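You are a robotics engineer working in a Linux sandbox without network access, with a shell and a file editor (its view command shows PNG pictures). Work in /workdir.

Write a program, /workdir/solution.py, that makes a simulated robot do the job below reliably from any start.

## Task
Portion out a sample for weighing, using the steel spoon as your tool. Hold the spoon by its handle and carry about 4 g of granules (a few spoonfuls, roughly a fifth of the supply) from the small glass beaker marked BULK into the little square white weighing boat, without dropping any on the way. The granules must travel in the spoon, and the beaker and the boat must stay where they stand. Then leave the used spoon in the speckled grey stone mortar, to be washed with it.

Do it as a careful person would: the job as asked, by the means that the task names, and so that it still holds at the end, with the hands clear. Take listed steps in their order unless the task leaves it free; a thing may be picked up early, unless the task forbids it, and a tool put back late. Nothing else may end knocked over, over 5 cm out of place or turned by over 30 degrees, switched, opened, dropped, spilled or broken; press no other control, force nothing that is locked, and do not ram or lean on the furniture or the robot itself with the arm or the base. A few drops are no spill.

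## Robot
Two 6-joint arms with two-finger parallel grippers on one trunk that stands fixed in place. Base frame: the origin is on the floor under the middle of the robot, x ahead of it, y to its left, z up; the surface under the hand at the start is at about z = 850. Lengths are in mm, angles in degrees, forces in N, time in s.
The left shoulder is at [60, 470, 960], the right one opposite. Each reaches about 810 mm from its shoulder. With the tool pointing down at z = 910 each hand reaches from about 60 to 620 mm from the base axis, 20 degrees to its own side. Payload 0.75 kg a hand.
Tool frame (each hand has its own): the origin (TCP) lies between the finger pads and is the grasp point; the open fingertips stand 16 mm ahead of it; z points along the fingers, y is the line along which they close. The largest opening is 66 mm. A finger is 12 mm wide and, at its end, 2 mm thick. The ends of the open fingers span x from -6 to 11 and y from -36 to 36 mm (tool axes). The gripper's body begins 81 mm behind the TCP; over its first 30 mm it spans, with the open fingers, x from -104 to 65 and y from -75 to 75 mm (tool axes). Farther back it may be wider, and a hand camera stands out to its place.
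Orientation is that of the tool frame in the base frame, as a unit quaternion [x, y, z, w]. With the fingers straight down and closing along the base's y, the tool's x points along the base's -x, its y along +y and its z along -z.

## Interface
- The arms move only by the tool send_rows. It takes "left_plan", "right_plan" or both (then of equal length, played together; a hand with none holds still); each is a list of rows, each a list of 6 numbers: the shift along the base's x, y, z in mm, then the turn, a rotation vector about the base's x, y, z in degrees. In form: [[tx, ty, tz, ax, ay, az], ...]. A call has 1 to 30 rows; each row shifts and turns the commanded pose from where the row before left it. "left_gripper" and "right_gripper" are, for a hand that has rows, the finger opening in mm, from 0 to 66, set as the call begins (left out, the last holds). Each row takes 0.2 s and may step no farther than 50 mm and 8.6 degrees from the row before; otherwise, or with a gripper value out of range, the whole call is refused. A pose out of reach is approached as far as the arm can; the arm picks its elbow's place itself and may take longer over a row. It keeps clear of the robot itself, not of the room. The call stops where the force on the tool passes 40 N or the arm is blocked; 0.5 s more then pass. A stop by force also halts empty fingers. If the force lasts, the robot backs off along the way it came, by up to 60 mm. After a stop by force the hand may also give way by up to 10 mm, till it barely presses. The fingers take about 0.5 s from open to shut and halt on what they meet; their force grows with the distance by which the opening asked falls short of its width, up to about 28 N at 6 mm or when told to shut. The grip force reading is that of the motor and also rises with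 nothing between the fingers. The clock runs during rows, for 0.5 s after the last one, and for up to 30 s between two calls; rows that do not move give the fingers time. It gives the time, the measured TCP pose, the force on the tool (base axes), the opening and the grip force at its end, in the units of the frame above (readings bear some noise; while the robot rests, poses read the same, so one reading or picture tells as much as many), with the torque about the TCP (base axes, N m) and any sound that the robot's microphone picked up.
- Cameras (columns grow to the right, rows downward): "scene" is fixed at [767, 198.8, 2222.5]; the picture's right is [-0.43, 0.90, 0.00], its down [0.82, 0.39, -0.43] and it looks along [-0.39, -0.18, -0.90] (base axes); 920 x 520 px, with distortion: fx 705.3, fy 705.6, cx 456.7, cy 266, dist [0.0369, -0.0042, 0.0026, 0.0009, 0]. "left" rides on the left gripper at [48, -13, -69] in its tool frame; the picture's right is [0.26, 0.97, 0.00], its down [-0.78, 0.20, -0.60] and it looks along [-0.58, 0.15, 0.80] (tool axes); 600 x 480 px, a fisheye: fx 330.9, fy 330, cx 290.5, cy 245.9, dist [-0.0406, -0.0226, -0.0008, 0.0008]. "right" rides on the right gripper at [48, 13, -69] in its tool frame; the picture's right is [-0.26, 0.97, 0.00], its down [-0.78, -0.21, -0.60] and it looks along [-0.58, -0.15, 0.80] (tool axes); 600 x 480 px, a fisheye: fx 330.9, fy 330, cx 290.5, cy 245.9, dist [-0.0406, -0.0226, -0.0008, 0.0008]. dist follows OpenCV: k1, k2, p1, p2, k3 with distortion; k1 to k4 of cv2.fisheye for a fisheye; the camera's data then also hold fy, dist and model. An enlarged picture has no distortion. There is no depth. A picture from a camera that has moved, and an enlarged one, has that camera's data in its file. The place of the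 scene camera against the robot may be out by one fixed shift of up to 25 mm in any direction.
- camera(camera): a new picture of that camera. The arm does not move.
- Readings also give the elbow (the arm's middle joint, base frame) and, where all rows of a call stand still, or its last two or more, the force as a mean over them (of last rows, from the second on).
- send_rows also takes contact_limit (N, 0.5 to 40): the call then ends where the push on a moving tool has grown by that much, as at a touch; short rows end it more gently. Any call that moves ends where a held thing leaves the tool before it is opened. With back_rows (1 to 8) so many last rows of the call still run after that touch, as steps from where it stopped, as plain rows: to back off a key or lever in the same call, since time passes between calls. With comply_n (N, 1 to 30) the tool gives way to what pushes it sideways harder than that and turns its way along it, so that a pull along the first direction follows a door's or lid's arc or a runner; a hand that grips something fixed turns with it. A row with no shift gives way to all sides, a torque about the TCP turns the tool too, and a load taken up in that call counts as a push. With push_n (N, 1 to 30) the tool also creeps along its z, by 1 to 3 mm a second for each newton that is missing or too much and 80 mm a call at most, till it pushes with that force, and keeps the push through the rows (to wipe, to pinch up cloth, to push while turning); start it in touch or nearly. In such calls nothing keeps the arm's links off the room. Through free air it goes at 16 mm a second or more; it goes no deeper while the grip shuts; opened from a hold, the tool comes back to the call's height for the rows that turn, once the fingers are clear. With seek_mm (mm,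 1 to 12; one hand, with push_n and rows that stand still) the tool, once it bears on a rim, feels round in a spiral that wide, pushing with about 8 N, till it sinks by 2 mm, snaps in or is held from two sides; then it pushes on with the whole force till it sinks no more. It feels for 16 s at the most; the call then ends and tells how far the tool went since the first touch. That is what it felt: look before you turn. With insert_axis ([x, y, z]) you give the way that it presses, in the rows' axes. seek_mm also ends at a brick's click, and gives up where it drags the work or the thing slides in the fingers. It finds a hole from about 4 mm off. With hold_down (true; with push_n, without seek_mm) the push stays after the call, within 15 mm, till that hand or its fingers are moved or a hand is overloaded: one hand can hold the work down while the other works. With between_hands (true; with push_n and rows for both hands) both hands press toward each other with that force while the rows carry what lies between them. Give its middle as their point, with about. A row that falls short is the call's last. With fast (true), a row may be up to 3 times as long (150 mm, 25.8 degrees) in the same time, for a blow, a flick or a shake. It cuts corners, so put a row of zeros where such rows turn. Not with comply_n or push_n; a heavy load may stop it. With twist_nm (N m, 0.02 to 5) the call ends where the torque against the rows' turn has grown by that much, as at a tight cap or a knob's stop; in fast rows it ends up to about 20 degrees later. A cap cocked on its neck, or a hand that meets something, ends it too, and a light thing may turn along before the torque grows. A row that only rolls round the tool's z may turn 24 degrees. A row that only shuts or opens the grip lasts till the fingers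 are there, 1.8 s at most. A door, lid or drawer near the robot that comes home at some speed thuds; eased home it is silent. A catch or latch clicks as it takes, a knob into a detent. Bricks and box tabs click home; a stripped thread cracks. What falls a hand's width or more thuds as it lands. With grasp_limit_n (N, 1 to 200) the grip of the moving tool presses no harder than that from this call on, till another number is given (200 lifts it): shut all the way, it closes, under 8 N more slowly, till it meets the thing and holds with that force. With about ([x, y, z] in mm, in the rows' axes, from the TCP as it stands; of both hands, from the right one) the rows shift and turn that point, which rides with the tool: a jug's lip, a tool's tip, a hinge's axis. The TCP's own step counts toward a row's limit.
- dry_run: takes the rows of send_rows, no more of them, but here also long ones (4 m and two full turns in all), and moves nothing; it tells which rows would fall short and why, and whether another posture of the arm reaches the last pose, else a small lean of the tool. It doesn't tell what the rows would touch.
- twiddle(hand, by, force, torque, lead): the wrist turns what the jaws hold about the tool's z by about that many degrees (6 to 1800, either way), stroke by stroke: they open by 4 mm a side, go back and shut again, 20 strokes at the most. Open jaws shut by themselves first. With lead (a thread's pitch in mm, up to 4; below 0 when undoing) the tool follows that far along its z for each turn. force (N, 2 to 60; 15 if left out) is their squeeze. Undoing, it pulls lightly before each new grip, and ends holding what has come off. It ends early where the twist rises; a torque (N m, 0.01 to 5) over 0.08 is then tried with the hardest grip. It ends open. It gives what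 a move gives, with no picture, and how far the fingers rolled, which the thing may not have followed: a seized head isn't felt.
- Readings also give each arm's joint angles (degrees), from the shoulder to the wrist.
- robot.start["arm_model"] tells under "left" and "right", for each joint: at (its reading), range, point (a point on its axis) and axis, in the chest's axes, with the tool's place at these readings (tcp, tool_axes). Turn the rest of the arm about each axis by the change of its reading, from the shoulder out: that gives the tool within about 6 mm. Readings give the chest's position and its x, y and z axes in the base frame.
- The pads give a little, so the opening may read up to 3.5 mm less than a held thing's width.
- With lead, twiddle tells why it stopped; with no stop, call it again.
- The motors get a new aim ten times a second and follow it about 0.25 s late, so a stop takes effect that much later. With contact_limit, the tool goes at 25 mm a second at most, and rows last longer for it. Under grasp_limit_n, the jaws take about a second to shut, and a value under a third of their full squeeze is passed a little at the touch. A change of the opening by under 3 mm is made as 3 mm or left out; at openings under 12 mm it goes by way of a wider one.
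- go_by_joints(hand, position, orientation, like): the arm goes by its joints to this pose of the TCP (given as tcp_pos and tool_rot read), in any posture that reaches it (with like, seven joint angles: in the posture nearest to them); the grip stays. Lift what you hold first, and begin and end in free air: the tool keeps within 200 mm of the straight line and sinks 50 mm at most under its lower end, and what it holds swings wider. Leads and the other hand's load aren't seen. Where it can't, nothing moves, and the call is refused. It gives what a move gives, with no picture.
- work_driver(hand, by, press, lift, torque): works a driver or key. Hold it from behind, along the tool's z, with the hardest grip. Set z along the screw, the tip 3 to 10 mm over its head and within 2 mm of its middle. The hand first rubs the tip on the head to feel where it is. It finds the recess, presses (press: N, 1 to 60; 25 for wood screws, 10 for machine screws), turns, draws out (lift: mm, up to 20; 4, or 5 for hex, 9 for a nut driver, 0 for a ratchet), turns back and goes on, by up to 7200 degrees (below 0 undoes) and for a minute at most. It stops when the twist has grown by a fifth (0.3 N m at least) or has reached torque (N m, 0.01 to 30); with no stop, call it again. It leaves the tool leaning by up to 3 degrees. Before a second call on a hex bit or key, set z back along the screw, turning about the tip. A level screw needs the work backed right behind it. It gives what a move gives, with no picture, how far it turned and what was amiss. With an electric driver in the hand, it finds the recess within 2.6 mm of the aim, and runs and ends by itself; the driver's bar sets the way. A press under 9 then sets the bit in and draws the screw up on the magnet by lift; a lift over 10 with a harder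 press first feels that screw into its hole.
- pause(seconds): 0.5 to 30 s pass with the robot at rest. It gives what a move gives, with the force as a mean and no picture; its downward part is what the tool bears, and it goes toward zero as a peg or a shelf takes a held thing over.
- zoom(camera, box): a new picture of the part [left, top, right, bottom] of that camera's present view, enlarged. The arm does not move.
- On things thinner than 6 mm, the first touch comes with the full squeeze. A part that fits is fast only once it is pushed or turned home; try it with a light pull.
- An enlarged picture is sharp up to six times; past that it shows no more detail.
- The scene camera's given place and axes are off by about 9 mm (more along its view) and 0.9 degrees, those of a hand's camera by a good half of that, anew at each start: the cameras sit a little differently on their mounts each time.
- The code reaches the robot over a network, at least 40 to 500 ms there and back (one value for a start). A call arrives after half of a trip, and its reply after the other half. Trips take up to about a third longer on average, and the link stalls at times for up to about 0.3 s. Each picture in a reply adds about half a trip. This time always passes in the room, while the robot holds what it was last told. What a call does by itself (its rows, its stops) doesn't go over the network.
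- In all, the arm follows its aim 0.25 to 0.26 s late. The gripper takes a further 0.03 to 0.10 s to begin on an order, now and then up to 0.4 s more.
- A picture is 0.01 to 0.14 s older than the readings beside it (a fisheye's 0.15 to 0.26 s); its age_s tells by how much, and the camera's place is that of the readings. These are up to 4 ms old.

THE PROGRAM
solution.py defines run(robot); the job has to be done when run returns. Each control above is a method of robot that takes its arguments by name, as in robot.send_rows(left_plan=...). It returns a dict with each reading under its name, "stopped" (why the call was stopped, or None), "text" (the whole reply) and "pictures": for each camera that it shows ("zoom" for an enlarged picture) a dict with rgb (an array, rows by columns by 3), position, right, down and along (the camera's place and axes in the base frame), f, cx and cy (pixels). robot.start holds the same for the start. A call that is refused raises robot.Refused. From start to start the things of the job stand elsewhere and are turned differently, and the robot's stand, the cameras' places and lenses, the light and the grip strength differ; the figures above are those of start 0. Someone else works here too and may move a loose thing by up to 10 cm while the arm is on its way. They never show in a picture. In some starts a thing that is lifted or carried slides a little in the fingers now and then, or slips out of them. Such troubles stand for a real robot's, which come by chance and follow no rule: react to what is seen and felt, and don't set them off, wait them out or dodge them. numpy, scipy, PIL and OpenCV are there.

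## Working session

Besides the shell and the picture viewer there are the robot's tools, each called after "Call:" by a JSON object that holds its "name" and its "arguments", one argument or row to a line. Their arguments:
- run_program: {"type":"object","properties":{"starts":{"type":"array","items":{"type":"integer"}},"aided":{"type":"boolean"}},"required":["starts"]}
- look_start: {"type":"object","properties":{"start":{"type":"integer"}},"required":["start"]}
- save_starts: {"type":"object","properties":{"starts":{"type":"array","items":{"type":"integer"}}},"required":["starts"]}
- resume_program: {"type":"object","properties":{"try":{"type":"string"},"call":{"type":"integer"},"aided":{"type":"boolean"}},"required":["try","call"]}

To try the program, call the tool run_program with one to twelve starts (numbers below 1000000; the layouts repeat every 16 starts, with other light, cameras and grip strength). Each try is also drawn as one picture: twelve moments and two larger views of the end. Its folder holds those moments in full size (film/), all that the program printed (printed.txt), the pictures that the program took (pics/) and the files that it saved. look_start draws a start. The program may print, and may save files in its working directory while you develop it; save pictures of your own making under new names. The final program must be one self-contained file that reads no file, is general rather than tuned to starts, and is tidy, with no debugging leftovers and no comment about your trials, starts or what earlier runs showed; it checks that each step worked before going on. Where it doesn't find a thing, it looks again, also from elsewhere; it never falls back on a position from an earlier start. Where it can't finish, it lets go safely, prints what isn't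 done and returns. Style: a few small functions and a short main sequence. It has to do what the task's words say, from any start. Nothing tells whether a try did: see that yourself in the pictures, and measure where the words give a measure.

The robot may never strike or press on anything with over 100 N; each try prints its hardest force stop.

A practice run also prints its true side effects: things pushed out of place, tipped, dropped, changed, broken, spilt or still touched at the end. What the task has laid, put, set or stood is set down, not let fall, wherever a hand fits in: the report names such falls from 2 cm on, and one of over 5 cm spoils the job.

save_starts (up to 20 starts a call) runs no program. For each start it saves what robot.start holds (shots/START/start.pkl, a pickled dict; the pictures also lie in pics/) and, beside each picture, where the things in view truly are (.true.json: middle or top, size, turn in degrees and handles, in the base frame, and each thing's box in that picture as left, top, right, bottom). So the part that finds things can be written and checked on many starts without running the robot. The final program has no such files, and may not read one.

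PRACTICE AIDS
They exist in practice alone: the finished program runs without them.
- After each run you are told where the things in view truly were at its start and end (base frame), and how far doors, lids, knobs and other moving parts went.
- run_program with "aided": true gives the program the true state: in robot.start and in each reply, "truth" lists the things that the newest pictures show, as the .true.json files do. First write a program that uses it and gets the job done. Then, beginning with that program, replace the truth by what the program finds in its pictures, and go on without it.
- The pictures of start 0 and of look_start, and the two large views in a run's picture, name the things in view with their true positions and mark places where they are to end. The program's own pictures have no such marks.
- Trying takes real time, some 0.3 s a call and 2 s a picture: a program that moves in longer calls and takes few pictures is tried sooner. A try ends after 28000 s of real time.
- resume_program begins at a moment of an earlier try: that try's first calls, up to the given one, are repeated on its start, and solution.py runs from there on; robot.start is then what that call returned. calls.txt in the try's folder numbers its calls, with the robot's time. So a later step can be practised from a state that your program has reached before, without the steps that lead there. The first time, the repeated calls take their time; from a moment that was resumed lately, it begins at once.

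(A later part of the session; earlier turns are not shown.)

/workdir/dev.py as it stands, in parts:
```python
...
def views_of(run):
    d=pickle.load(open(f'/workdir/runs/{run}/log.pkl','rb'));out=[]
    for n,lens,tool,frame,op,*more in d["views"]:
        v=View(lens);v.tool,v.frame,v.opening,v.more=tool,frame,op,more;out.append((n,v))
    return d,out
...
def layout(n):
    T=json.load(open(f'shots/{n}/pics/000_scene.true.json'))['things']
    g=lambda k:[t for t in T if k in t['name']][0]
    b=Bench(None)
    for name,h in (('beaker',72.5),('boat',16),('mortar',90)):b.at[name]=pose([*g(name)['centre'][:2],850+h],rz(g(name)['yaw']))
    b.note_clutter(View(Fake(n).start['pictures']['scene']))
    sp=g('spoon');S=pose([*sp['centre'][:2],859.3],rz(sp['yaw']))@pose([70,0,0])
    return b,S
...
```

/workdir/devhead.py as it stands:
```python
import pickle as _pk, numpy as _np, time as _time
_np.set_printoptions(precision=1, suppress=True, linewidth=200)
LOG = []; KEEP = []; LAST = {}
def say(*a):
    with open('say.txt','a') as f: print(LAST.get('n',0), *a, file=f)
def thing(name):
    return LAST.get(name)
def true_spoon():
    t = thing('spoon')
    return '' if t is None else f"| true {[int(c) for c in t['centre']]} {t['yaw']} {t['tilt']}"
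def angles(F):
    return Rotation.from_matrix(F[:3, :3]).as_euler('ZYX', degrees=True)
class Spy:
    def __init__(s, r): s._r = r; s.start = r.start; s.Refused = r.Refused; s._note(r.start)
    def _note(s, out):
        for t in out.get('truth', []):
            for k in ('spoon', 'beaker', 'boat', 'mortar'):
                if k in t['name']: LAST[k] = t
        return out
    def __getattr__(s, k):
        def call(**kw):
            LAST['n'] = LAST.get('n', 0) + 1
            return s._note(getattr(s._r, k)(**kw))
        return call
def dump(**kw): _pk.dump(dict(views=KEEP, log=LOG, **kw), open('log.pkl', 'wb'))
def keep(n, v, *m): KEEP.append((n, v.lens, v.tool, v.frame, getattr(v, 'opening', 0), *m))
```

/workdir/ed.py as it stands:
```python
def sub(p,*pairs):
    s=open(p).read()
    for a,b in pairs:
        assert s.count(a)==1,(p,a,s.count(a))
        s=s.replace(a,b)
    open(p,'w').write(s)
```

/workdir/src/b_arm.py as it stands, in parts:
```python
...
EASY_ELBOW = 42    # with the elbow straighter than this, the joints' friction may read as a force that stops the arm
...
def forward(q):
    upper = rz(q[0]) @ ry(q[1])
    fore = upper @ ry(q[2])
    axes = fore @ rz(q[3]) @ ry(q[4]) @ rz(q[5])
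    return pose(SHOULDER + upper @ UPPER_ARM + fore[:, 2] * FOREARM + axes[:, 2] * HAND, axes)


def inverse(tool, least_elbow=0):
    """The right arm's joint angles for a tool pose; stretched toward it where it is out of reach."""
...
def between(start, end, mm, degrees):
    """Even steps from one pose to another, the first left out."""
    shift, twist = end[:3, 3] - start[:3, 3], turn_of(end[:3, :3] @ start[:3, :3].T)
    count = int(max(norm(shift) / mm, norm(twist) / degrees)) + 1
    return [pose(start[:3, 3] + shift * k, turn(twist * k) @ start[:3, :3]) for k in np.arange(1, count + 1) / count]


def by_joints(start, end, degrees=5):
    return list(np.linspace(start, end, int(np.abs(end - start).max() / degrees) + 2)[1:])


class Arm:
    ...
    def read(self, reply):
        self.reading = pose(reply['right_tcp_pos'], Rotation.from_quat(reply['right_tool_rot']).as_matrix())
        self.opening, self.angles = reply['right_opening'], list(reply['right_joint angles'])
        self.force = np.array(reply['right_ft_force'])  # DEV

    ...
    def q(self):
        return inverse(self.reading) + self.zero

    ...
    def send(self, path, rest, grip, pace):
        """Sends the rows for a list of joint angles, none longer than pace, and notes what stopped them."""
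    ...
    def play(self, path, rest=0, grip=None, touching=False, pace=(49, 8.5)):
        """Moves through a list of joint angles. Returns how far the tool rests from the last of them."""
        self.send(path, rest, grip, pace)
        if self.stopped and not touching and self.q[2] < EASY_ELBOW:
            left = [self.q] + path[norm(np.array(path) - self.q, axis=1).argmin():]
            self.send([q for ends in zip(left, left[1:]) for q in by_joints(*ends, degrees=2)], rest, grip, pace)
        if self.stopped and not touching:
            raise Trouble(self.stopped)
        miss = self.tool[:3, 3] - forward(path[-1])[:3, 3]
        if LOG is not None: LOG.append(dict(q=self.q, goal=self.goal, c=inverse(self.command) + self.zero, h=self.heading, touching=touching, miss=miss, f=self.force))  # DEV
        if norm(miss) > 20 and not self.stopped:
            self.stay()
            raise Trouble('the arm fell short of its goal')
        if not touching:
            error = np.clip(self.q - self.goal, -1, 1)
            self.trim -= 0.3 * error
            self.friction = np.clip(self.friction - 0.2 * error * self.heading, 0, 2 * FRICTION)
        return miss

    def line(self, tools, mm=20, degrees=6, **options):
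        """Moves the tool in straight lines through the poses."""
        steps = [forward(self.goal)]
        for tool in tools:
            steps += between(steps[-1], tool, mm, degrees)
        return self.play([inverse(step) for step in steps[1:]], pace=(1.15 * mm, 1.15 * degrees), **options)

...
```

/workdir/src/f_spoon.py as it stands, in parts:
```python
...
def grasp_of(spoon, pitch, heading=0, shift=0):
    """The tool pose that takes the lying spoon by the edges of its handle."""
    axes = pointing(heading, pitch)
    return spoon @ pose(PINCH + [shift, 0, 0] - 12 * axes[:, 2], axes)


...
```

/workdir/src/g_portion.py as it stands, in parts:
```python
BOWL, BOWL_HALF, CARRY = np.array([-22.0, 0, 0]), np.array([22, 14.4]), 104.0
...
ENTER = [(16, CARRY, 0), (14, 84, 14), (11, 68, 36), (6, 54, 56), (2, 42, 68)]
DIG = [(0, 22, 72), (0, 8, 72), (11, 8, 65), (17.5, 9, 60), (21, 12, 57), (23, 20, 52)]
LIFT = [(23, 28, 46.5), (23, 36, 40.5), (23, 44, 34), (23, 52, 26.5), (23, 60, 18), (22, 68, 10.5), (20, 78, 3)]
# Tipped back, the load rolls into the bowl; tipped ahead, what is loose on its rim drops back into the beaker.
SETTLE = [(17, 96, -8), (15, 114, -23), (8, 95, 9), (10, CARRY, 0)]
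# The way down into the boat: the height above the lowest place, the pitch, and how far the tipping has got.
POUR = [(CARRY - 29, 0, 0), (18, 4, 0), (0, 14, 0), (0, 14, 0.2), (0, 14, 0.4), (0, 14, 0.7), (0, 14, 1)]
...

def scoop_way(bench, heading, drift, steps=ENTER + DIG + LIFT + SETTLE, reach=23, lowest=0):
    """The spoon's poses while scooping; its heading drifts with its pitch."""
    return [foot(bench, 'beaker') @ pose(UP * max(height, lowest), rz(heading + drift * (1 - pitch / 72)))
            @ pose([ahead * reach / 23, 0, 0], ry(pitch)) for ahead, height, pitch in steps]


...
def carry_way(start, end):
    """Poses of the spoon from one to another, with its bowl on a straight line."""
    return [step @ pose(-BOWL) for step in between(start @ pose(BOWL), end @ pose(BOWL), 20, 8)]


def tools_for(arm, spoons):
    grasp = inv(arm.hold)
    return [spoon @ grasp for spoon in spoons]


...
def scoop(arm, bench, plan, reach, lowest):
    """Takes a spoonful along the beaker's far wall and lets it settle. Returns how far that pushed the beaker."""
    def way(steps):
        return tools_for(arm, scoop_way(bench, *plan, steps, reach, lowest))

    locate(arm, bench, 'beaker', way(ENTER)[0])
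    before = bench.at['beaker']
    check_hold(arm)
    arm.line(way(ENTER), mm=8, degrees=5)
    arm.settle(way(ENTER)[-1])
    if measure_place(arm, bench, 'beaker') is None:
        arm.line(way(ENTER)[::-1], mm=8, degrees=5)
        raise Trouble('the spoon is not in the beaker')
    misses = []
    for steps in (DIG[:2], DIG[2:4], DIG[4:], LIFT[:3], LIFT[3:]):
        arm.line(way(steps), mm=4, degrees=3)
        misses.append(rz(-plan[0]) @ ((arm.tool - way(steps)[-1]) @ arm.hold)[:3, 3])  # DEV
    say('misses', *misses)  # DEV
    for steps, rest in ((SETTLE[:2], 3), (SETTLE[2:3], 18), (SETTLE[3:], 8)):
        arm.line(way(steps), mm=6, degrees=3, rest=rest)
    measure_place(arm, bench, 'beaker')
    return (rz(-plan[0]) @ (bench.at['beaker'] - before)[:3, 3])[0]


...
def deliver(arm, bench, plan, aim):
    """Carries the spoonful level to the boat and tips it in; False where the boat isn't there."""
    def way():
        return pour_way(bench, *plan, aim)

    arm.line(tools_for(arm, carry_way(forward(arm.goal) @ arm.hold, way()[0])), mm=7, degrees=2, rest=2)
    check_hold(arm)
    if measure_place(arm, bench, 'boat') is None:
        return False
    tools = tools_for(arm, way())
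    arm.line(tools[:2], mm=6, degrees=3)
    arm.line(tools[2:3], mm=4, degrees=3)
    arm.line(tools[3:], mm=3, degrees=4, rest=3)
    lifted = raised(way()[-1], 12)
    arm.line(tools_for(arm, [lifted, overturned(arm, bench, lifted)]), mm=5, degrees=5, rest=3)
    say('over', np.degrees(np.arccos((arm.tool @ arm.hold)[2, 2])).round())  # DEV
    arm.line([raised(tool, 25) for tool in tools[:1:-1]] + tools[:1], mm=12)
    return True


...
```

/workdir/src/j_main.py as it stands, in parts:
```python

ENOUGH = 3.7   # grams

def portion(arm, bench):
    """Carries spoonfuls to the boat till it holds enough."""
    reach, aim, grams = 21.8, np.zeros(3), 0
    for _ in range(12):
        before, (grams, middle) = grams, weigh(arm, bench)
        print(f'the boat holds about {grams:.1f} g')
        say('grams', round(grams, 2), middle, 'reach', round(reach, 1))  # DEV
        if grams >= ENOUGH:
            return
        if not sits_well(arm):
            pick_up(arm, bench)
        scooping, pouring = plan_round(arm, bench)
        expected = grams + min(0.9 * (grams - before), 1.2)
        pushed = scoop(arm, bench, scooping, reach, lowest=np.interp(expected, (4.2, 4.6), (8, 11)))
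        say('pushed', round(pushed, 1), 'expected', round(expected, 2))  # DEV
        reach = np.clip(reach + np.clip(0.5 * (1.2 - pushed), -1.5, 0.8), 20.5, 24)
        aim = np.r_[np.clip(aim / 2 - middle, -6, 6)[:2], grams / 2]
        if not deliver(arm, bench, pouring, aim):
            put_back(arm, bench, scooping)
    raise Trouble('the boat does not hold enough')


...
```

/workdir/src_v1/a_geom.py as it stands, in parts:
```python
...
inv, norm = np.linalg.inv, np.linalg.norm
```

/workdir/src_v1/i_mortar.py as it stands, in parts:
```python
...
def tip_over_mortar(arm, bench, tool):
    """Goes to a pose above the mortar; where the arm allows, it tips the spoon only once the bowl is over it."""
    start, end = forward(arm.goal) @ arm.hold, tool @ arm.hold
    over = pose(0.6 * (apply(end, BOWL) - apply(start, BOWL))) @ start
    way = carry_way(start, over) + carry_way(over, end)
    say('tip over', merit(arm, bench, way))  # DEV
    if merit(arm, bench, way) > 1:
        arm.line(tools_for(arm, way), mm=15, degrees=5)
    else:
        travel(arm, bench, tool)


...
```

```bash
cd /workdir && python - <<'E'
exec(open('dev.py').read())
np.set_printoptions(precision=2,suppress=True,linewidth=200)
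d,V=views_of('059_start146');L=d['log']
big=[i for i,e in enumerate(L) if norm(e['miss'])>2.5]
print(len(L),len(big))
idx=[i for i,e in enumerate(L) if e['miss'][2]<-2.2]
for i in idx[-3:]:
    for e in L[i-4:i+2]:print(e['goal'].round(0),'err',e['q']-e['goal'],'cmd',e['c']-e['goal'],e['h'].astype(int),e['miss'].round(1),e['f'].round())
    print()
E
```

```text
343 104
[32. 29. 77. 46. 71. 87.] err [ 0.    0.62 -1.32 -0.86  0.51  1.21] cmd [-0.27 -3.77  1.92  0.56 -0.88 -0.59] [-1 -1  1  1  1 -1] [ 3.4  0.2 -0.2] [16. 12. -3.]
[35. 24. 84. 38. 72. 83.] err [ 0.06  0.09 -0.6  -0.8   0.48  0.48] cmd [ 0.25 -3.94  2.43 -0.01 -1.13 -0.99] [ 1 -1  1 -1  1 -1] [ 1.1 -0.8  0.9] [17. 11. -2.]
[ 34.  30.  77.  36.  57. 109.] err [-0.27  0.74 -0.78 -0.24  0.97  0.65] cmd [-0.28 -1.62  2.06  0.35 -1.47 -0.53] [-1  1 -1 -1 -1  1] [ 1.5 -1.6 -3.4] [-15.  -9.  -1.]
[ 55.  14.  92.  10.  51. 156.] err [-0.49 -0.6   0.98  1.06 -0.47 -1.51] cmd [ 0.25 -3.89  2.78  0.35 -1.99 -0.86] [ 1 -1  1 -1 -1  1] [-0.3 -3.2  0.1] [10. 11. -1.]
[ 73.  26.  70.  17.  43. 155.] err [-0.6  -0.19  0.6   1.7   0.43 -1.96] cmd [ 0.49 -1.93  2.28  0.66 -1.81 -1.03] [ 1  1 -1  1 -1 -1] [ 1.5 -3.1 -2.2] [ -5. -17.  -3.]
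[ 76.  40.  48. -24.  46.  66.] err [ 0.17  0.89 -1.93  0.55  0.9  -1.19] cmd [ 0.68 -4.22  2.21 -0.4  -2.03 -0.53] [ 1 -1  1 -1 -1 -1] [-1.7  3.5  1.7] [ 8. 31.  5.]

[ 73.  26.  70.  17.  43. 155.] err [-0.6  -0.19  0.6   1.7   0.43 -1.96] cmd [ 0.49 -1.93  2.28  0.66 -1.81 -1.03] [ 1  1 -1  1 -1 -1] [ 1.5 -3.1 -2.2] [ -5. -17.  -3.]
[ 76.  40.  48. -24.  46.  66.] err [ 0.17  0.89 -1.93  0.55  0.9  -1.19] cmd [ 0.68 -4.22  2.21 -0.4  -2.03 -0.53] [ 1 -1  1 -1 -1 -1] [-1.7  3.5  1.7] [ 8. 31.  5.]
[ 76.  46.  49. -28.  39.  70.] err [-0.17  0.03 -0.34  0.33 -0.53 -0.93] cmd [ 0.06 -2.06  2.71 -0.67 -2.48 -0.13] [-1  1  1 -1 -1  1] [1.2 1.8 3.1] [0. 4. 6.]
[ 76.  47.  50. -28.  38.  71.] err [ 0.19  0.01 -0.12 -0.25 -0.21 -0.2 ] cmd [ 0.61 -2.07  2.89 -0.84 -2.21  0.34] [ 1  1  1 -1 -1  1] [-1.9  1.5  1.5] [-0.  0.  4.]
[ 76.  47.  50. -28.  38.  71.] err [ 0.1   0.05  0.22  0.27 -0.16 -0.34] cmd [ 0.13 -2.08  2.95 -0.07 -1.62  0.44] [-1  1  1  1  1  1] [-1.9  0.3 -2.3] [-2. -6.  2.]
[ 76.  47.  50. -28.  38.  71.] err [-0.03  0.39 -0.83  0.3   0.7  -0.33] cmd [ 0.08 -2.1   2.1  -0.74 -1.54  0.61] [-1  1 -1 -1  1  1] [ 0.8  0.4 -0.1] [ -5. -24.  -3.]

[ 76.  47.  50. -29.  38.  72.] err [-0.13 -0.15  0.18 -0.17  0.04  0.03] cmd [ 0.09 -2.3   2.92 -0.89 -2.16  0.71] [-1  1  1 -1 -1  1] [ 1.7 -1.1  0.6] [ -6. -26.  -2.]
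[ 76.  47.  51. -29.  38.  72.] err [ 0.04  0.05 -0.03  0.14  0.04 -0.42] cmd [ 0.3  -3.56  2.72 -0.56 -2.02  0.41] [0 0 0 0 0 0] [-0.7  0.2 -0.6] [-0. -3. -3.]
[ 77.  39.  60. -31.  36.  75.] err [ 0.08 -0.19  0.22 -0.1  -0.46 -0.1 ] cmd [ 0.51 -4.69  2.92 -0.89 -2.15  0.71] [ 1 -1  1 -1 -1  1] [-1.3  0.8  1.5] [ 6. 27.  1.]
[ 77.  38.  54. -27.  42.  70.] err [ 0.05 -0.41  0.9   0.03 -0.7  -0.23] cmd [ 0.09 -4.68  2.51 -0.24 -1.89  0.11] [-1 -1 -1  1  1 -1] [-1.7 -0.5 -0.6] [-0.  0. -9.]
[-25. -26. 102.  -0. 104.  -0.] err [ 2.63 -0.98  2.47 -0.97 -2.11  2.6 ] cmd [ 0.07 -2.71  2.9  -0.15 -1.41  0.23] [-1 -1  1  1  1 -1] [ 1.7  6.2 -9. ] [ 9. -3.  6.]
```

```bash
cd /workdir && rm -rf src_v2 && cp -r src src_v2 && cp src_v1/b_arm.py src/b_arm.py && python - <<'E'
from ed import sub
sub('src/b_arm.py',("""        if self.stopped and not touching and self.q[2] < EASY_ELBOW:
            left = [self.q] + path[norm(np.array(path) - self.q, axis=1).argmin():]
            self.send([q for ends in zip(left, left[1:]) for q in by_joints(*ends, degrees=2)], rest, grip)
""","""        for degrees in (2, 1):
            if self.stopped and not touching and self.q[2] < EASY_ELBOW:
                left = [self.q] + path[norm(np.array(path) - self.q, axis=1).argmin():]
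                self.send([q for ends in zip(left, left[1:]) for q in by_joints(*ends, degrees)], rest, grip)
"""))
sub('src/g_portion.py',("""# Tipped back, the load rolls into the bowl; tipped ahead, what is loose on its rim drops back into the beaker.
SETTLE = [(17, 96, -8), (15, 114, -23), (8, 95, 9), (10, CARRY, 0)]
""","""# Tipped back, the load rolls into the bowl; tipped ahead and lightly shaken, what is loose drops back into the beaker.
ROLL_BACK = [(17, 96, -8), (15, 114, -23)]
SHAKE = [(8, 95, 9), (8, 103, 9)] * 3 + [(8, 95, 9), (10, CARRY, 0)]
"""),("steps=ENTER + DIG + LIFT + SETTLE,","steps=ENTER + DIG + LIFT + ROLL_BACK + SHAKE[:1] + SHAKE[-1:],"),
("""    for steps, rest in ((SETTLE[:2], 3), (SETTLE[2:3], 18), (SETTLE[3:], 8)):
        arm.line(way(steps), mm=6, degrees=3, rest=rest)
""","""    for steps in (ROLL_BACK, SHAKE):
        arm.line(way(steps), mm=6, degrees=3, rest=2)
"""),("mm=7, degrees=2, rest=2","mm=8, degrees=3, rest=2"),
("""def scoop_way(bench, heading, drift, steps=ENTER + DIG + LIFT + ROLL_BACK + SHAKE[:1] + SHAKE[-1:], reach=23, lowest=0):""",
"""def scoop_way(bench, heading, drift, steps=ENTER + DIG + LIFT + ROLL_BACK + SHAKE[-2:], reach=23, lowest=0):"""))
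sub('src/i_mortar.py',("""    way = carry_way(start, over) + carry_way(over, end)
""","""    steps = tools_for(arm, carry_way(start, over) + carry_way(over, end))
    way = [forward(inverse(step, EASY_ELBOW + 8)) @ arm.hold for step in steps] + [end]
"""))
sub('src/j_main.py',("ENOUGH = 3.7 ","ENOUGH = 3.65 "),
("""    reach, aim, grams = 21.8, np.zeros(3), 0
    for _ in range(12):
""","""    reach, pushed, aim, grams = 22, 1.2, np.zeros(3), 0
    for spoonfuls in range(12):
"""),("""        expected = grams + min(0.9 * (grams - before), 1.2)
""","""        wanted_push = 3 if spoonfuls and grams - before < 0.3 else 1.2
        reach = np.clip(reach + np.clip(0.5 * (wanted_push - pushed), -1.5, 1), 20.5, 24.5)
        expected = grams + min(0.9 * (grams - before), 1.2)
"""),("""        reach = np.clip(reach + np.clip(0.5 * (1.2 - pushed), -1.5, 0.8), 20.5, 24)
""",""),("say('pushed', round(pushed, 1), 'expected', round(expected, 2))","say('pushed', round(pushed, 1), 'expected', round(expected, 2), 'reach', round(reach, 1))"))
E
python build.py dev && sed -n 1,16p src/g_portion.py && python - <<'E'
exec(open('/workdir/dev.py').read())
b,S=layout(15);hold=inv(grasp_of(np.eye(4),54))
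T=[s@inv(hold) for s in scoop_way(b,110,0,ROLL_BACK[-1:]+SHAKE)]
print(sum(len(between(a,c,6,3)) for a,c in zip(T,T[1:])))
E
```

```text
BOWL, BOWL_HALF, CARRY = np.array([-22.0, 0, 0]), np.array([22, 14.4]), 104.0
# The tip's way through the beaker: ahead of its axis, above the bench, and the spoon's pitch.
ENTER = [(16, CARRY, 0), (14, 84, 14), (11, 68, 36), (6, 54, 56), (2, 42, 68)]
DIG = [(0, 22, 72), (0, 8, 72), (11, 8, 65), (17.5, 9, 60), (21, 12, 57), (23, 20, 52)]
LIFT = [(23, 28, 46.5), (23, 36, 40.5), (23, 44, 34), (23, 52, 26.5), (23, 60, 18), (22, 68, 10.5), (20, 78, 3)]
# Tipped back, the load rolls into the bowl; tipped ahead and lightly shaken, what is loose drops back into the beaker.
ROLL_BACK = [(17, 96, -8), (15, 114, -23)]
SHAKE = [(8, 95, 9), (8, 103, 9)] * 3 + [(8, 95, 9), (10, CARRY, 0)]
# The way down into the boat: the height above the lowest place, the pitch, and how far the tipping has got.
POUR = [(CARRY - 29, 0, 0), (18, 4, 0), (0, 14, 0), (0, 14, 0.2), (0, 14, 0.4), (0, 14, 0.7), (0, 14, 1)]
# Pitches and rolls at which the bowl is empty.
TIPPED = list(product((60, 70, 80), (90, -90)))


26
```

Call:
{"name": "run_program", "arguments": {
  "starts": [146,143,130,148,149,150,151,153,154,156,157,161]
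}}

```text
start 146: the program ran to its end; ended at 716 s after 313 calls; force stops 0; side effects: none; picture: runs/072_start146/film.png
truly, at the start (base frame, mm): sampling spoon middle [407.0, -250.0, 857.0], turned -123.0 degrees; beaker middle [244.0, -156.0, 886.0], turned -32.0 degrees; weighing boat middle [387.0, -2.0, 858.0], turned 160.0 degrees; mortar middle [267.0, 246.0, 895.0], turned -171.0 degrees; granulate jar cap middle [498.0, -450.0, 927.0], turned -96.0 degrees; granulate jar middle [498.0, -450.0, 891.0], turned -96.0 degrees
truly, at the end (base frame, mm): sampling spoon middle [294.0, 216.0, 929.0], turned 133.0 degrees; beaker middle [240.0, -147.0, 886.0], turned -32.0 degrees; weighing boat middle [387.0, -2.0, 858.0], turned 160.0 degrees; mortar middle [267.0, 246.0, 895.0], turned -171.0 degrees; granulate jar cap middle [498.0, -450.0, 927.0], turned -96.0 degrees; bench towel middle [321.0, 748.0, 851.0], its own corners [[200.0, 899.0, 852.0], [208.0, 601.0, 852.0], [432.0, 602.0, 851.0], [423.0, 899.0, 851.0]], 100% lying open; blister pouch middle [528.0, 570.0, 854.0], turned -96.0 degrees; granulate jar middle [498.0, -450.0, 891.0], turned -96.0 degrees; release card middle [468.0, -670.0, 851.0], turned -86.0 degrees; blister pouch middle [528.0, 680.0, 854.0], turned -91.0 degrees; blister pouch middle [528.0, 790.0, 854.0], turned -86.0 degrees; marker pen middle [368.0, -870.0, 859.0], turned -60.0 degrees; rubber stamp middle [618.0, -620.0, 889.0], turned -90.0 degrees
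truly, parts that move: prep bench fourth drawer slides from 0 (shut) to 380 (open) mm: 0 at the start, 0 to 0 on the way, 0 at the end
the boat holds about 0.0 g
the boat holds about 1.0 g
the boat holds about 1.8 g
the boat holds about 2.3 g
the boat holds about 2.8 g
the boat holds about 3.0 g
the boat holds about 3.4 g
the boat holds about 4.0 g

start 143: the program ran to its end; ended at 432 s after 225 calls; force stops 0; side effects: none; picture: runs/072_start143/film.png
truly, at the start (base frame, mm): sampling spoon middle [351.0, -250.0, 857.0], turned -100.0 degrees; beaker middle [365.0, -127.0, 886.0], turned 75.0 degrees; weighing boat middle [481.0, 36.0, 858.0], turned 80.0 degrees; mortar middle [374.0, 175.0, 895.0], turned 99.0 degrees; granulate jar cap middle [598.0, -450.0, 927.0], turned -96.0 degrees
truly, at the end (base frame, mm): sampling spoon middle [393.0, 153.0, 923.0], turned 117.0 degrees; beaker middle [365.0, -127.0, 886.0], turned 74.0 degrees; weighing boat middle [481.0, 36.0, 858.0], turned 79.0 degrees; mortar middle [374.0, 175.0, 895.0], turned 99.0 degrees; bench towel middle [421.0, 748.0, 851.0], its own corners [[300.0, 899.0, 852.0], [308.0, 601.0, 852.0], [532.0, 602.0, 851.0], [523.0, 899.0, 851.0]], 100% lying open; blister pouch middle [628.0, 570.0, 854.0], turned -96.0 degrees; release card middle [568.0, -670.0, 851.0], turned -86.0 degrees; granulate jar middle [598.0, -450.0, 891.0], turned -96.0 degrees; blister pouch middle [628.0, 680.0, 854.0], turned -91.0 degrees
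truly, parts that move: prep bench fourth drawer slides from 0 (shut) to 380 (open) mm: 0 at the start, 0 to 0 on the way, 0 at the end; prep bench third top drawer slides from 0 (shut) to 380 (open) mm: 0 at the start, 0 to 0 on the way, 0 at the end; prep bench fifth drawer slides from 0 (shut) to 380 (open) mm: 0 at the start, 0 to 0 on the way, 0 at the end
the boat holds about 0.0 g
the boat holds about 0.5 g
the boat holds about 1.6 g
the boat holds about 2.7 g
the boat holds about 3.8 g

start 130: the program ran to its end; ended at 407 s after 200 calls; force stops 0; side effects: none; picture: runs/072_start130/film.png
truly, at the start (base frame, mm): sampling spoon middle [407.0, -250.0, 857.0], turned -123.0 degrees; beaker middle [244.0, -156.0, 886.0], turned -32.0 degrees; weighing boat middle [387.0, -2.0, 858.0], turned 160.0 degrees; mortar middle [267.0, 246.0, 895.0], turned -171.0 degrees; granulate jar cap middle [498.0, -450.0, 927.0], turned -96.0 degrees; granulate jar middle [498.0, -450.0, 891.0], turned -96.0 degrees
truly, at the end (base frame, mm): sampling spoon middle [285.0, 215.0, 926.0], turned 117.0 degrees; beaker middle [242.0, -148.0, 886.0], turned -33.0 degrees; weighing boat middle [387.0, -2.0, 858.0], turned 160.0 degrees; mortar middle [267.0, 246.0, 895.0], turned -171.0 degrees; granulate jar cap middle [498.0, -450.0, 927.0], turned -96.0 degrees; bench towel middle [321.0, 748.0, 851.0], its own corners [[200.0, 899.0, 852.0], [208.0, 601.0, 852.0], [432.0, 602.0, 851.0], [423.0, 899.0, 851.0]], 100% lying open; blister pouch middle [528.0, 570.0, 854.0], turned -96.0 degrees; granulate jar middle [498.0, -450.0, 891.0], turned -96.0 degrees; release card middle [468.0, -670.0, 851.0], turned -86.0 degrees; blister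 pouch middle [528.0, 680.0, 854.0], turned -91.0 degrees; blister pouch middle [528.0, 790.0, 854.0], turned -86.0 degrees; rubber stamp middle [618.0, -620.0, 889.0], turned -90.0 degrees
truly, parts that move: prep bench fourth drawer slides from 0 (shut) to 380 (open) mm: 0 at the start, 0 to 0 on the way, 0 at the end
the boat holds about 0.0 g
the boat holds about 1.3 g
the boat holds about 2.5 g
the boat holds about 3.5 g
the boat holds about 4.1 g

start 148: the program ran to its end; ended at 446 s after 217 calls; force stops 0; side effects: none; picture: runs/072_start148/film.png
truly, at the start (base frame, mm): sampling spoon middle [353.0, -270.0, 857.0], turned -111.0 degrees; beaker middle [398.0, -120.0, 886.0], turned 49.0 degrees; weighing boat middle [431.0, 67.0, 858.0], turned 102.0 degrees; mortar middle [353.0, 249.0, 895.0], turned 60.0 degrees; granulate jar cap middle [548.0, -350.0, 927.0], turned -96.0 degrees; granulate jar middle [548.0, -350.0, 891.0], turned -96.0 degrees
truly, at the end (base frame, mm): sampling spoon middle [363.0, 216.0, 926.0], turned 102.0 degrees; beaker middle [396.0, -114.0, 886.0], turned 48.0 degrees; weighing boat middle [431.0, 67.0, 858.0], turned 102.0 degrees; mortar middle [353.0, 249.0, 895.0], turned 60.0 degrees; marker pen middle [418.0, -770.0, 859.0], turned -60.0 degrees; release card middle [518.0, -570.0, 851.0], turned -86.0 degrees; blister pouch middle [579.0, 670.0, 854.0], turned -96.0 degrees; bench towel middle [371.0, 848.0, 851.0], its own corners [[250.0, 999.0, 852.0], [259.0, 701.0, 852.0], [482.0, 702.0, 851.0], [474.0, 998.0, 851.0]], 100% lying open; granulate jar cap middle [548.0, -350.0, 927.0], turned -96.0 degrees; granulate jar middle [548.0, -350.0, 891.0], turned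 -96.0 degrees; blister pouch middle [579.0, 780.0, 854.0], turned -91.0 degrees
truly, parts that move: prep bench fourth drawer slides from 0 (shut) to 380 (open) mm: 0 at the start, 0 to 0 on the way, 0 at the end
the boat holds about 0.0 g
the boat holds about 1.5 g
the boat holds about 2.9 g
the boat holds about 3.5 g
the boat holds about 3.9 g

start 149: the program ran to its end; ended at 459 s after 199 calls; force stops 0; side effects: none; picture: runs/072_start149/film.png
truly, at the start (base frame, mm): sampling spoon middle [394.0, -388.0, 857.0], turned -53.0 degrees; beaker middle [455.0, -244.0, 886.0], turned -120.0 degrees; weighing boat middle [342.0, -161.0, 858.0], turned -73.0 degrees; mortar middle [428.0, 158.0, 895.0], turned 131.0 degrees; granulate jar cap middle [548.0, -500.0, 927.0], turned -96.0 degrees; bench towel middle [371.0, 698.0, 851.0], its own corners [[250.0, 849.0, 852.0], [259.0, 551.0, 852.0], [482.0, 552.0, 851.0], [474.0, 848.0, 851.0]], 100% lying open; blister pouch middle [579.0, 520.0, 854.0], turned -96.0 degrees; granulate jar middle [548.0, -500.0, 891.0], turned -96.0 degrees; blister pouch middle [579.0, 630.0, 854.0], turned -91.0 degrees
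truly, at the end (base frame, mm): sampling spoon middle [398.0, 146.0, 924.0], turned 29.0 degrees; beaker middle [459.0, -248.0, 886.0], turned -119.0 degrees; weighing boat middle [342.0, -161.0, 858.0], turned -73.0 degrees; mortar middle [428.0, 158.0, 895.0], turned 131.0 degrees; bench towel middle [371.0, 698.0, 851.0], its own corners [[250.0, 849.0, 852.0], [259.0, 551.0, 852.0], [482.0, 552.0, 851.0], [474.0, 848.0, 851.0]], 100% lying open; granulate jar cap middle [548.0, -500.0, 927.0], turned -96.0 degrees; granulate jar middle [548.0, -500.0, 891.0], turned -96.0 degrees; blister pouch middle [579.0, 520.0, 854.0], turned -96.0 degrees; blister pouch middle [579.0, 630.0, 854.0], turned -91.0 degrees; release card middle [518.0, -720.0, 851.0], turned -86.0 degrees; blister pouch middle [579.0, 740.0, 854.0], turned -86.0 degrees
the boat holds about 0.0 g
the boat holds about 1.7 g
the boat holds about 2.6 g
the boat holds about 3.2 g
the boat holds about 3.8 g

start 150: the program ran to its end; ended at 398 s after 195 calls; force stops 0; side effects: none; picture: runs/072_start150/film.png
truly, at the start (base frame, mm): sampling spoon middle [323.0, -188.0, 857.0], turned -88.0 degrees; beaker middle [430.0, -141.0, 886.0], turned -179.0 degrees; weighing boat middle [341.0, -57.0, 858.0], turned 114.0 degrees; mortar middle [375.0, 126.0, 895.0], turned 1.0 degrees; blister pouch middle [579.0, 570.0, 854.0], turned -96.0 degrees; granulate jar cap middle [548.0, -450.0, 927.0], turned -96.0 degrees; granulate jar middle [548.0, -450.0, 891.0], turned -96.0 degrees; blister pouch middle [579.0, 680.0, 854.0], turned -91.0 degrees; bench towel middle [371.0, 748.0, 851.0], its own corners [[250.0, 899.0, 852.0], [259.0, 601.0, 852.0],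 [482.0, 602.0, 851.0], [474.0, 898.0, 851.0]], 100% lying open
truly, at the end (base frame, mm): sampling spoon middle [400.0, 103.0, 926.0], turned 133.0 degrees; beaker middle [433.0, -134.0, 886.0], turned -177.0 degrees; weighing boat middle [341.0, -57.0, 858.0], turned 114.0 degrees; mortar middle [375.0, 126.0, 895.0], turned 1.0 degrees; bench towel middle [371.0, 748.0, 851.0], its own corners [[250.0, 899.0, 852.0], [259.0, 601.0, 852.0], [482.0, 602.0, 851.0], [474.0, 898.0, 851.0]], 100% lying open; granulate jar cap middle [548.0, -450.0, 927.0], turned -96.0 degrees; blister pouch middle [579.0, 570.0, 854.0], turned -96.0 degrees; granulate jar middle [548.0, -450.0, 891.0], turned -96.0 degrees; release card middle [518.0, -670.0, 851.0], turned -86.0 degrees; blister pouch middle [579.0, 680.0, 854.0], turned -91.0 degrees; blister pouch middle [579.0, 790.0, 854.0], turned -86.0 degrees
truly, parts that move: prep bench fourth drawer slides from 0 (shut) to 380 (open) mm: 0 at the start, 0 to 0 on the way, 0 at the end; prep bench third top drawer slides from 0 (shut) to 380 (open) mm: 0 at the start, 0 to 0 on the way, 0 at the end; prep bench fifth drawer slides from 0 (shut) to 380 (open) mm: 0 at the start, 0 to 0 on the way, 0 at the end
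the boat holds about 0.0 g
the boat holds about 1.5 g
the boat holds about 3.2 g
the boat holds about 4.0 g
stow: the mortar was not at its place

start 151: the program ran to its end; ended at 365 s after 185 calls; force stops 0; side effects: none; picture: runs/072_start151/film.png
truly, at the start (base frame, mm): sampling spoon middle [278.0, -333.0, 857.0], turned -6.0 degrees; beaker middle [393.0, -137.0, 886.0], turned -102.0 degrees; weighing boat middle [242.0, -46.0, 858.0], turned -128.0 degrees; mortar middle [261.0, 124.0, 895.0], turned 8.0 degrees; granulate jar cap middle [498.0, -400.0, 927.0], turned -96.0 degrees; granulate jar middle [498.0, -400.0, 891.0], turned -96.0 degrees; blister pouch middle [529.0, 620.0, 854.0], turned -96.0 degrees
truly, at the end (base frame, mm): sampling spoon middle [284.0, 110.0, 923.0], turned 144.0 degrees; beaker middle [390.0, -133.0, 886.0], turned -102.0 degrees; weighing boat middle [242.0, -46.0, 858.0], turned -128.0 degrees; mortar middle [261.0, 124.0, 895.0], turned 8.0 degrees; granulate jar cap middle [498.0, -400.0, 927.0], turned -96.0 degrees; release card middle [468.0, -620.0, 851.0], turned -86.0 degrees; blister pouch middle [529.0, 620.0, 854.0], turned -96.0 degrees; bench towel middle [321.0, 798.0, 851.0], its own corners [[200.0, 949.0, 852.0], [209.0, 651.0, 852.0], [432.0, 652.0, 851.0], [424.0, 948.0, 851.0]], 100% lying open; granulate jar middle [498.0, -400.0, 891.0], turned -96.0 degrees; blister pouch middle [529.0, 730.0, 854.0], turned -91.0 degrees; rubber stamp middle [618.0, -570.0, 889.0], turned -90.0 degrees; blister pouch middle [529.0, 840.0, 854.0], turned -86.0 degrees
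truly, parts that move: prep bench fourth drawer slides from 0 (shut) to 380 (open) mm: 0 at the start, 0 to 0 on the way, 0 at the end; prep bench third top drawer slides from 0 (shut) to 380 (open) mm: 0 at the start, 0 to 0 on the way, 0 at the end; prep bench fifth drawer slides from 0 (shut) to 380 (open) mm: 0 at the start, 0 to 0 on the way, 0 at the end
the boat holds about 0.0 g
the boat holds about 1.6 g
the boat holds about 2.4 g
the boat holds about 3.7 g

start 153: the program ran to its end; ended at 424 s after 191 calls; force stops 0; side effects: none; picture: runs/072_start153/film.png
truly, at the start (base frame, mm): sampling spoon middle [476.0, -339.0, 857.0], turned 146.0 degrees; beaker middle [440.0, -68.0, 886.0], turned -62.0 degrees; weighing boat middle [284.0, -41.0, 858.0], turned 152.0 degrees; mortar middle [325.0, 215.0, 895.0], turned -122.0 degrees; granulate jar cap middle [548.0, -450.0, 927.0], turned -96.0 degrees; granulate jar middle [548.0, -450.0, 891.0], turned -96.0 degrees
truly, at the end (base frame, mm): sampling spoon middle [357.0, 190.0, 929.0], turned 140.0 degrees; beaker middle [435.0, -64.0, 886.0], turned -63.0 degrees; weighing boat middle [284.0, -41.0, 858.0], turned 152.0 degrees; mortar middle [325.0, 215.0, 895.0], turned -122.0 degrees; bench towel middle [371.0, 748.0, 851.0], its own corners [[250.0, 899.0, 852.0], [258.0, 601.0, 852.0], [482.0, 602.0, 851.0], [473.0, 899.0, 851.0]], 100% lying open; granulate jar cap middle [548.0, -450.0, 927.0], turned -96.0 degrees; blister pouch middle [578.0, 570.0, 854.0], turned -96.0 degrees; release card middle [518.0, -670.0, 851.0], turned -86.0 degrees; granulate jar middle [548.0, -450.0, 891.0], turned -96.0 degrees; blister pouch middle [578.0, 680.0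, 854.0], turned -91.0 degrees; marker pen middle [418.0, -870.0, 859.0], turned -60.0 degrees; blister pouch middle [578.0, 790.0, 854.0], turned -86.0 degrees
the boat holds about 0.0 g
the boat holds about 2.0 g
the boat holds about 2.7 g
the boat holds about 4.0 g

start 154: the program ran to its end; ended at 421 s after 193 calls; force stops 0; side effects: none; picture: runs/072_start154/film.png
truly, at the start (base frame, mm): sampling spoon middle [373.0, -271.0, 857.0], turned 117.0 degrees; beaker middle [320.0, -94.0, 886.0], turned 47.0 degrees; weighing boat middle [420.0, -50.0, 858.0], turned -59.0 degrees; mortar middle [440.0, 225.0, 895.0], turned -55.0 degrees
truly, at the end (base frame, mm): sampling spoon middle [426.0, 186.0, 934.0], turned 68.0 degrees; beaker middle [320.0, -93.0, 886.0], turned 46.0 degrees; weighing boat middle [421.0, -52.0, 858.0], turned -58.0 degrees; mortar middle [440.0, 225.0, 895.0], turned -55.0 degrees; bench towel middle [371.0, 748.0, 851.0], its own corners [[250.0, 899.0, 852.0], [259.0, 601.0, 852.0], [482.0, 602.0, 851.0], [474.0, 898.0, 851.0]], 100% lying open; granulate jar cap middle [548.0, -450.0, 927.0], turned -96.0 degrees; blister pouch middle [579.0, 570.0, 854.0], turned -96.0 degrees; granulate jar middle [548.0, -450.0, 891.0], turned -96.0 degrees; blister pouch middle [579.0, 680.0, 854.0], turned -91.0 degrees; release card middle [518.0, -670.0, 851.0], turned -86.0 degrees
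the boat holds about 0.0 g
the boat holds about 1.7 g
the boat holds about 2.5 g
the boat holds about 3.2 g
the boat holds about 3.9 g

start 156: the program ran to its end; ended at 350 s after 172 calls; force stops 0; side effects: none; picture: runs/072_start156/film.png
truly, at the start (base frame, mm): sampling spoon middle [381.0, -347.0, 857.0], turned 167.0 degrees; beaker middle [331.0, -251.0, 886.0], turned -83.0 degrees; weighing boat middle [379.0, -38.0, 858.0], turned -69.0 degrees; mortar middle [410.0, 92.0, 895.0], turned 1.0 degrees; granulate jar cap middle [548.0, -500.0, 927.0], turned -96.0 degrees; bench towel middle [371.0, 698.0, 851.0], its own corners [[250.0, 849.0, 852.0], [258.0, 551.0, 852.0], [482.0, 552.0, 851.0], [473.0, 849.0, 851.0]], 100% lying open; blister pouch middle [578.0, 520.0, 854.0], turned -96.0 degrees; granulate jar middle [548.0, -500.0, 891.0], turned -96.0 degrees; blister pouch middle [578.0, 630.0, 854.0], turned -91.0 degrees
truly, at the end (base frame, mm): sampling spoon middle [419.0, 73.0, 920.0], turned 104.0 degrees; beaker middle [331.0, -250.0, 886.0], turned -83.0 degrees; weighing boat middle [379.0, -38.0, 858.0], turned -69.0 degrees; mortar middle [410.0, 92.0, 895.0], turned 1.0 degrees; bench towel middle [371.0, 698.0, 851.0], its own corners [[250.0, 849.0, 852.0], [258.0, 551.0, 852.0], [482.0, 552.0, 851.0], [473.0, 849.0, 851.0]], 100% lying open; granulate jar cap middle [548.0, -500.0, 927.0], turned -96.0 degrees; blister pouch middle [578.0, 520.0, 854.0], turned -96.0 degrees; granulate jar middle [548.0, -500.0, 891.0], turned -96.0 degrees; blister pouch middle [578.0, 630.0, 854.0], turned -91.0 degrees; release card middle [518.0, -720.0, 851.0], turned -86.0 degrees; blister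 pouch middle [578.0, 740.0, 854.0], turned -86.0 degrees
truly, parts that move: prep bench fourth drawer slides from 0 (shut) to 380 (open) mm: 0 at the start, 0 to 0 on the way, 0 at the end
the boat holds about 0.0 g
the boat holds about 1.9 g
the boat holds about 2.7 g
the boat holds about 3.8 g

start 157: the program ran to its end; ended at 456 s after 224 calls; force stops 0; side effects: none; picture: runs/072_start157/film.png
truly, at the start (base frame, mm): sampling spoon middle [314.0, -372.0, 857.0], turned -3.0 degrees; beaker middle [385.0, -235.0, 886.0], turned -160.0 degrees; weighing boat middle [348.0, -4.0, 858.0], turned -105.0 degrees; mortar middle [320.0, 231.0, 895.0], turned -139.0 degrees; blister pouch middle [578.0, 520.0, 854.0], turned -96.0 degrees; bench towel middle [371.0, 698.0, 851.0], its own corners [[250.0, 849.0, 852.0], [258.0, 551.0, 852.0], [482.0, 552.0, 851.0], [473.0, 849.0, 851.0]], 100% lying open; blister pouch middle [578.0, 630.0, 854.0], turned -91.0 degrees; blister pouch middle [578.0, 740.0, 854.0], turned -86.0 degrees; granulate jar cap middle [548.0, -500.0, 927.0], turned -96.0 degrees
truly, at the end (base frame, mm): sampling spoon middle [338.0, 199.0, 927.0], turned 124.0 degrees; beaker middle [382.0, -231.0, 886.0], turned -161.0 degrees; weighing boat middle [348.0, -4.0, 858.0], turned -105.0 degrees; mortar middle [320.0, 231.0, 895.0], turned -139.0 degrees; bench towel middle [371.0, 698.0, 851.0], its own corners [[250.0, 849.0, 852.0], [258.0, 551.0, 852.0], [482.0, 552.0, 851.0], [473.0, 849.0, 851.0]], 100% lying open; granulate jar cap middle [548.0, -500.0, 927.0], turned -96.0 degrees; blister pouch middle [578.0, 520.0, 854.0], turned -96.0 degrees; blister pouch middle [578.0, 630.0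, 854.0], turned -91.0 degrees; granulate jar middle [548.0, -500.0, 891.0], turned -96.0 degrees; release card middle [518.0, -720.0, 851.0], turned -86.0 degrees; blister pouch middle [578.0, 740.0, 854.0], turned -86.0 degrees
truly, parts that move: prep bench fourth drawer slides from 0 (shut) to 380 (open) mm: 0 at the start, 0 to 0 on the way, 0 at the end
the boat holds about 0.0 g
the boat holds about 1.6 g
the boat holds about 2.3 g
the boat holds about 2.8 g
the boat holds about 3.7 g

start 161: the program ran to its end; ended at 449 s after 195 calls; force stops 0; side effects: none; picture: runs/072_start161/film.png
truly, at the start (base frame, mm): sampling spoon middle [345.0, -227.0, 857.0], turned -76.0 degrees; beaker middle [406.0, -67.0, 886.0], turned -26.0 degrees; weighing boat middle [291.0, 24.0, 858.0], turned -179.0 degrees; mortar middle [310.0, 231.0, 895.0], turned -164.0 degrees; granulate jar cap middle [548.0, -400.0, 927.0], turned -96.0 degrees; granulate jar middle [548.0, -400.0, 891.0], turned -96.0 degrees
truly, at the end (base frame, mm): sampling spoon middle [334.0, 215.0, 923.0], turned 132.0 degrees; beaker middle [401.0, -62.0, 886.0], turned -26.0 degrees; weighing boat middle [291.0, 24.0, 858.0], turned -179.0 degrees; mortar middle [310.0, 231.0, 895.0], turned -164.0 degrees; bench towel middle [371.0, 798.0, 851.0], its own corners [[250.0, 949.0, 852.0], [259.0, 651.0, 852.0], [482.0, 652.0, 851.0], [474.0, 948.0, 851.0]], 100% lying open; blister pouch middle [579.0, 620.0, 854.0], turned -96.0 degrees; release card middle [518.0, -620.0, 851.0], turned -86.0 degrees; granulate jar middle [548.0, -400.0, 891.0], turned -96.0 degrees
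truly, parts that move: prep bench fourth drawer slides from 0 (shut) to 380 (open) mm: 0 at the start, 0 to 0 on the way, 0 at the end
the boat holds about 0.0 g
the boat holds about 1.6 g
the boat holds about 2.5 g
the boat holds about 3.5 g
the boat holds about 4.0 g
```

```bash
cd /workdir; python rep.py 072; python yl.py 072 | head -12; cat runs/072_*/printed.txt | grep -v "boat holds"
```

```text
072_start130 g ['1.28', '2.53', '3.5', '4.13'] push ['4.9', '0.5', '1.9', '2.0'] over 107.0 takes 1 minshare 0.61 chg ['1009'] stops 0 strays 0
072_start143 g ['0.55', '1.61', '2.69', '3.8'] push ['0.5', '-0.6', '0.1', '-0.4'] over 106.0 takes 2 minshare 0.67 chg ['1020'] stops 0 strays 0
072_start146 g ['0.99', '1.77', '2.25', '2.76', '2.99', '3.38', '3.99'] push ['2.7', '1.4', '1.8', '1.7', '1.5', '1.6', '0.9'] over 108.0 takes 2 minshare 0.58 chg ['1196'] stops 0 strays 0
072_start148 g ['1.52', '2.9', '3.53', '3.93'] push ['1.6', '2.1', '1.5', '0.5'] over 106.0 takes 2 minshare 0.62 chg ['1029'] stops 0 strays 0
072_start149 g ['1.69', '2.57', '3.23', '3.8'] push ['2.1', '4.4', '1.7', '1.2'] over 107.0 takes 1 minshare 0.61 chg ['1182'] stops 0 strays 0
072_start150 g ['1.5', '3.18', '4.01'] push ['0.7', '0.9', '2.0'] over 107.0 takes 2 minshare 0.59 chg ['1236'] stops 0 strays 0
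072_start151 g ['1.55', '2.42', '3.68'] push ['2.1', '1.8', '0.8'] over 107.0 takes 2 minshare 0.55 chg ['1128'] stops 0 strays 0
072_start153 g ['2.05', '2.69', '4.04'] push ['1.4', '4.0', '0.8'] over 108.0 takes 2 minshare 0.63 chg ['1013'] stops 0 strays 0 128:0.78[ 0.2  0.   0.   0.4 -3.2  0.7]
072_start154 g ['1.69', '2.53', '3.23', '3.89'] push ['-0.1', '0.1', '0.7', '1.0'] over 107.0 takes 1 minshare 0.64 chg ['1098'] stops 0 strays 0
072_start156 g ['1.86', '2.71', '3.82'] push ['0.9', '-0.5', '1.1'] over 108.0 takes 1 minshare 0.69 chg ['1163'] stops 0 strays 0
072_start157 g ['1.59', '2.35', '2.81', '3.66'] push ['1.5', '0.5', '2.4', '0.8'] over 108.0 takes 2 minshare 0.6 chg ['1024'] stops 0 strays 0
072_start161 g ['1.62', '2.52', '3.54', '3.97'] push ['2.4', '1.2', '1.1', '1.9'] over 107.0 takes 1 minshare 0.59 chg ['1115'] stops 0 strays 0
47
0 12 yield [0.55 1.02 1.57 1.84 2.05] push [-0.1   0.52  1.55  2.67  4.9 ] reach 22.0
1 12 yield [0.64 0.76 0.87 1.37 1.68] push [-0.6  -0.44  1.05  3.81  4.4 ] reach 22.0
2 12 yield [0.46 0.49 0.9  1.25 1.35] push [0.1  0.71 1.3  1.99 2.4 ] reach 21.7
3 8 yield [0.4  0.42 0.6  0.93 1.11] push [-0.4   0.23  1.1   1.93  2.  ] reach 21.7
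4 1 yield [0.23 0.23 0.23 0.23 0.23] push [1.5 1.5 1.5 1.5 1.5] reach 20.8
5 1 yield [0.39 0.39 0.39 0.39 0.39] push [1.6 1.6 1.6 1.6 1.6] reach 20.6
6 1 yield [0.61 0.61 0.61 0.61 0.61] push [0.9 0.9 0.9 0.9 0.9] reach 21.3
miss mean [ 0.62  0.16  0.01 -0.33 -0.12  0.31 -0.04 -0.13 -0.21  0.14 -0.12  0.02 -0.51  0.13 -0.36]
miss sd [0.92 0.87 1.61 0.79 0.74 0.95 0.52 0.79 0.67 0.59 0.63 0.83 0.84 0.84 1.  ]
[-1.84 -0.2  -0.09  0.16 -0.08 -0.02 -0.08  0.1   0.21 -0.17 -0.14 -0.06 -0.04  0.12  0.06 -0.1   0.18  0.05 -0.01] 0.19037887189573627 0.31926778473148043
-9 0 3 1.01 0.11
stow: the mortar was not at its place
```

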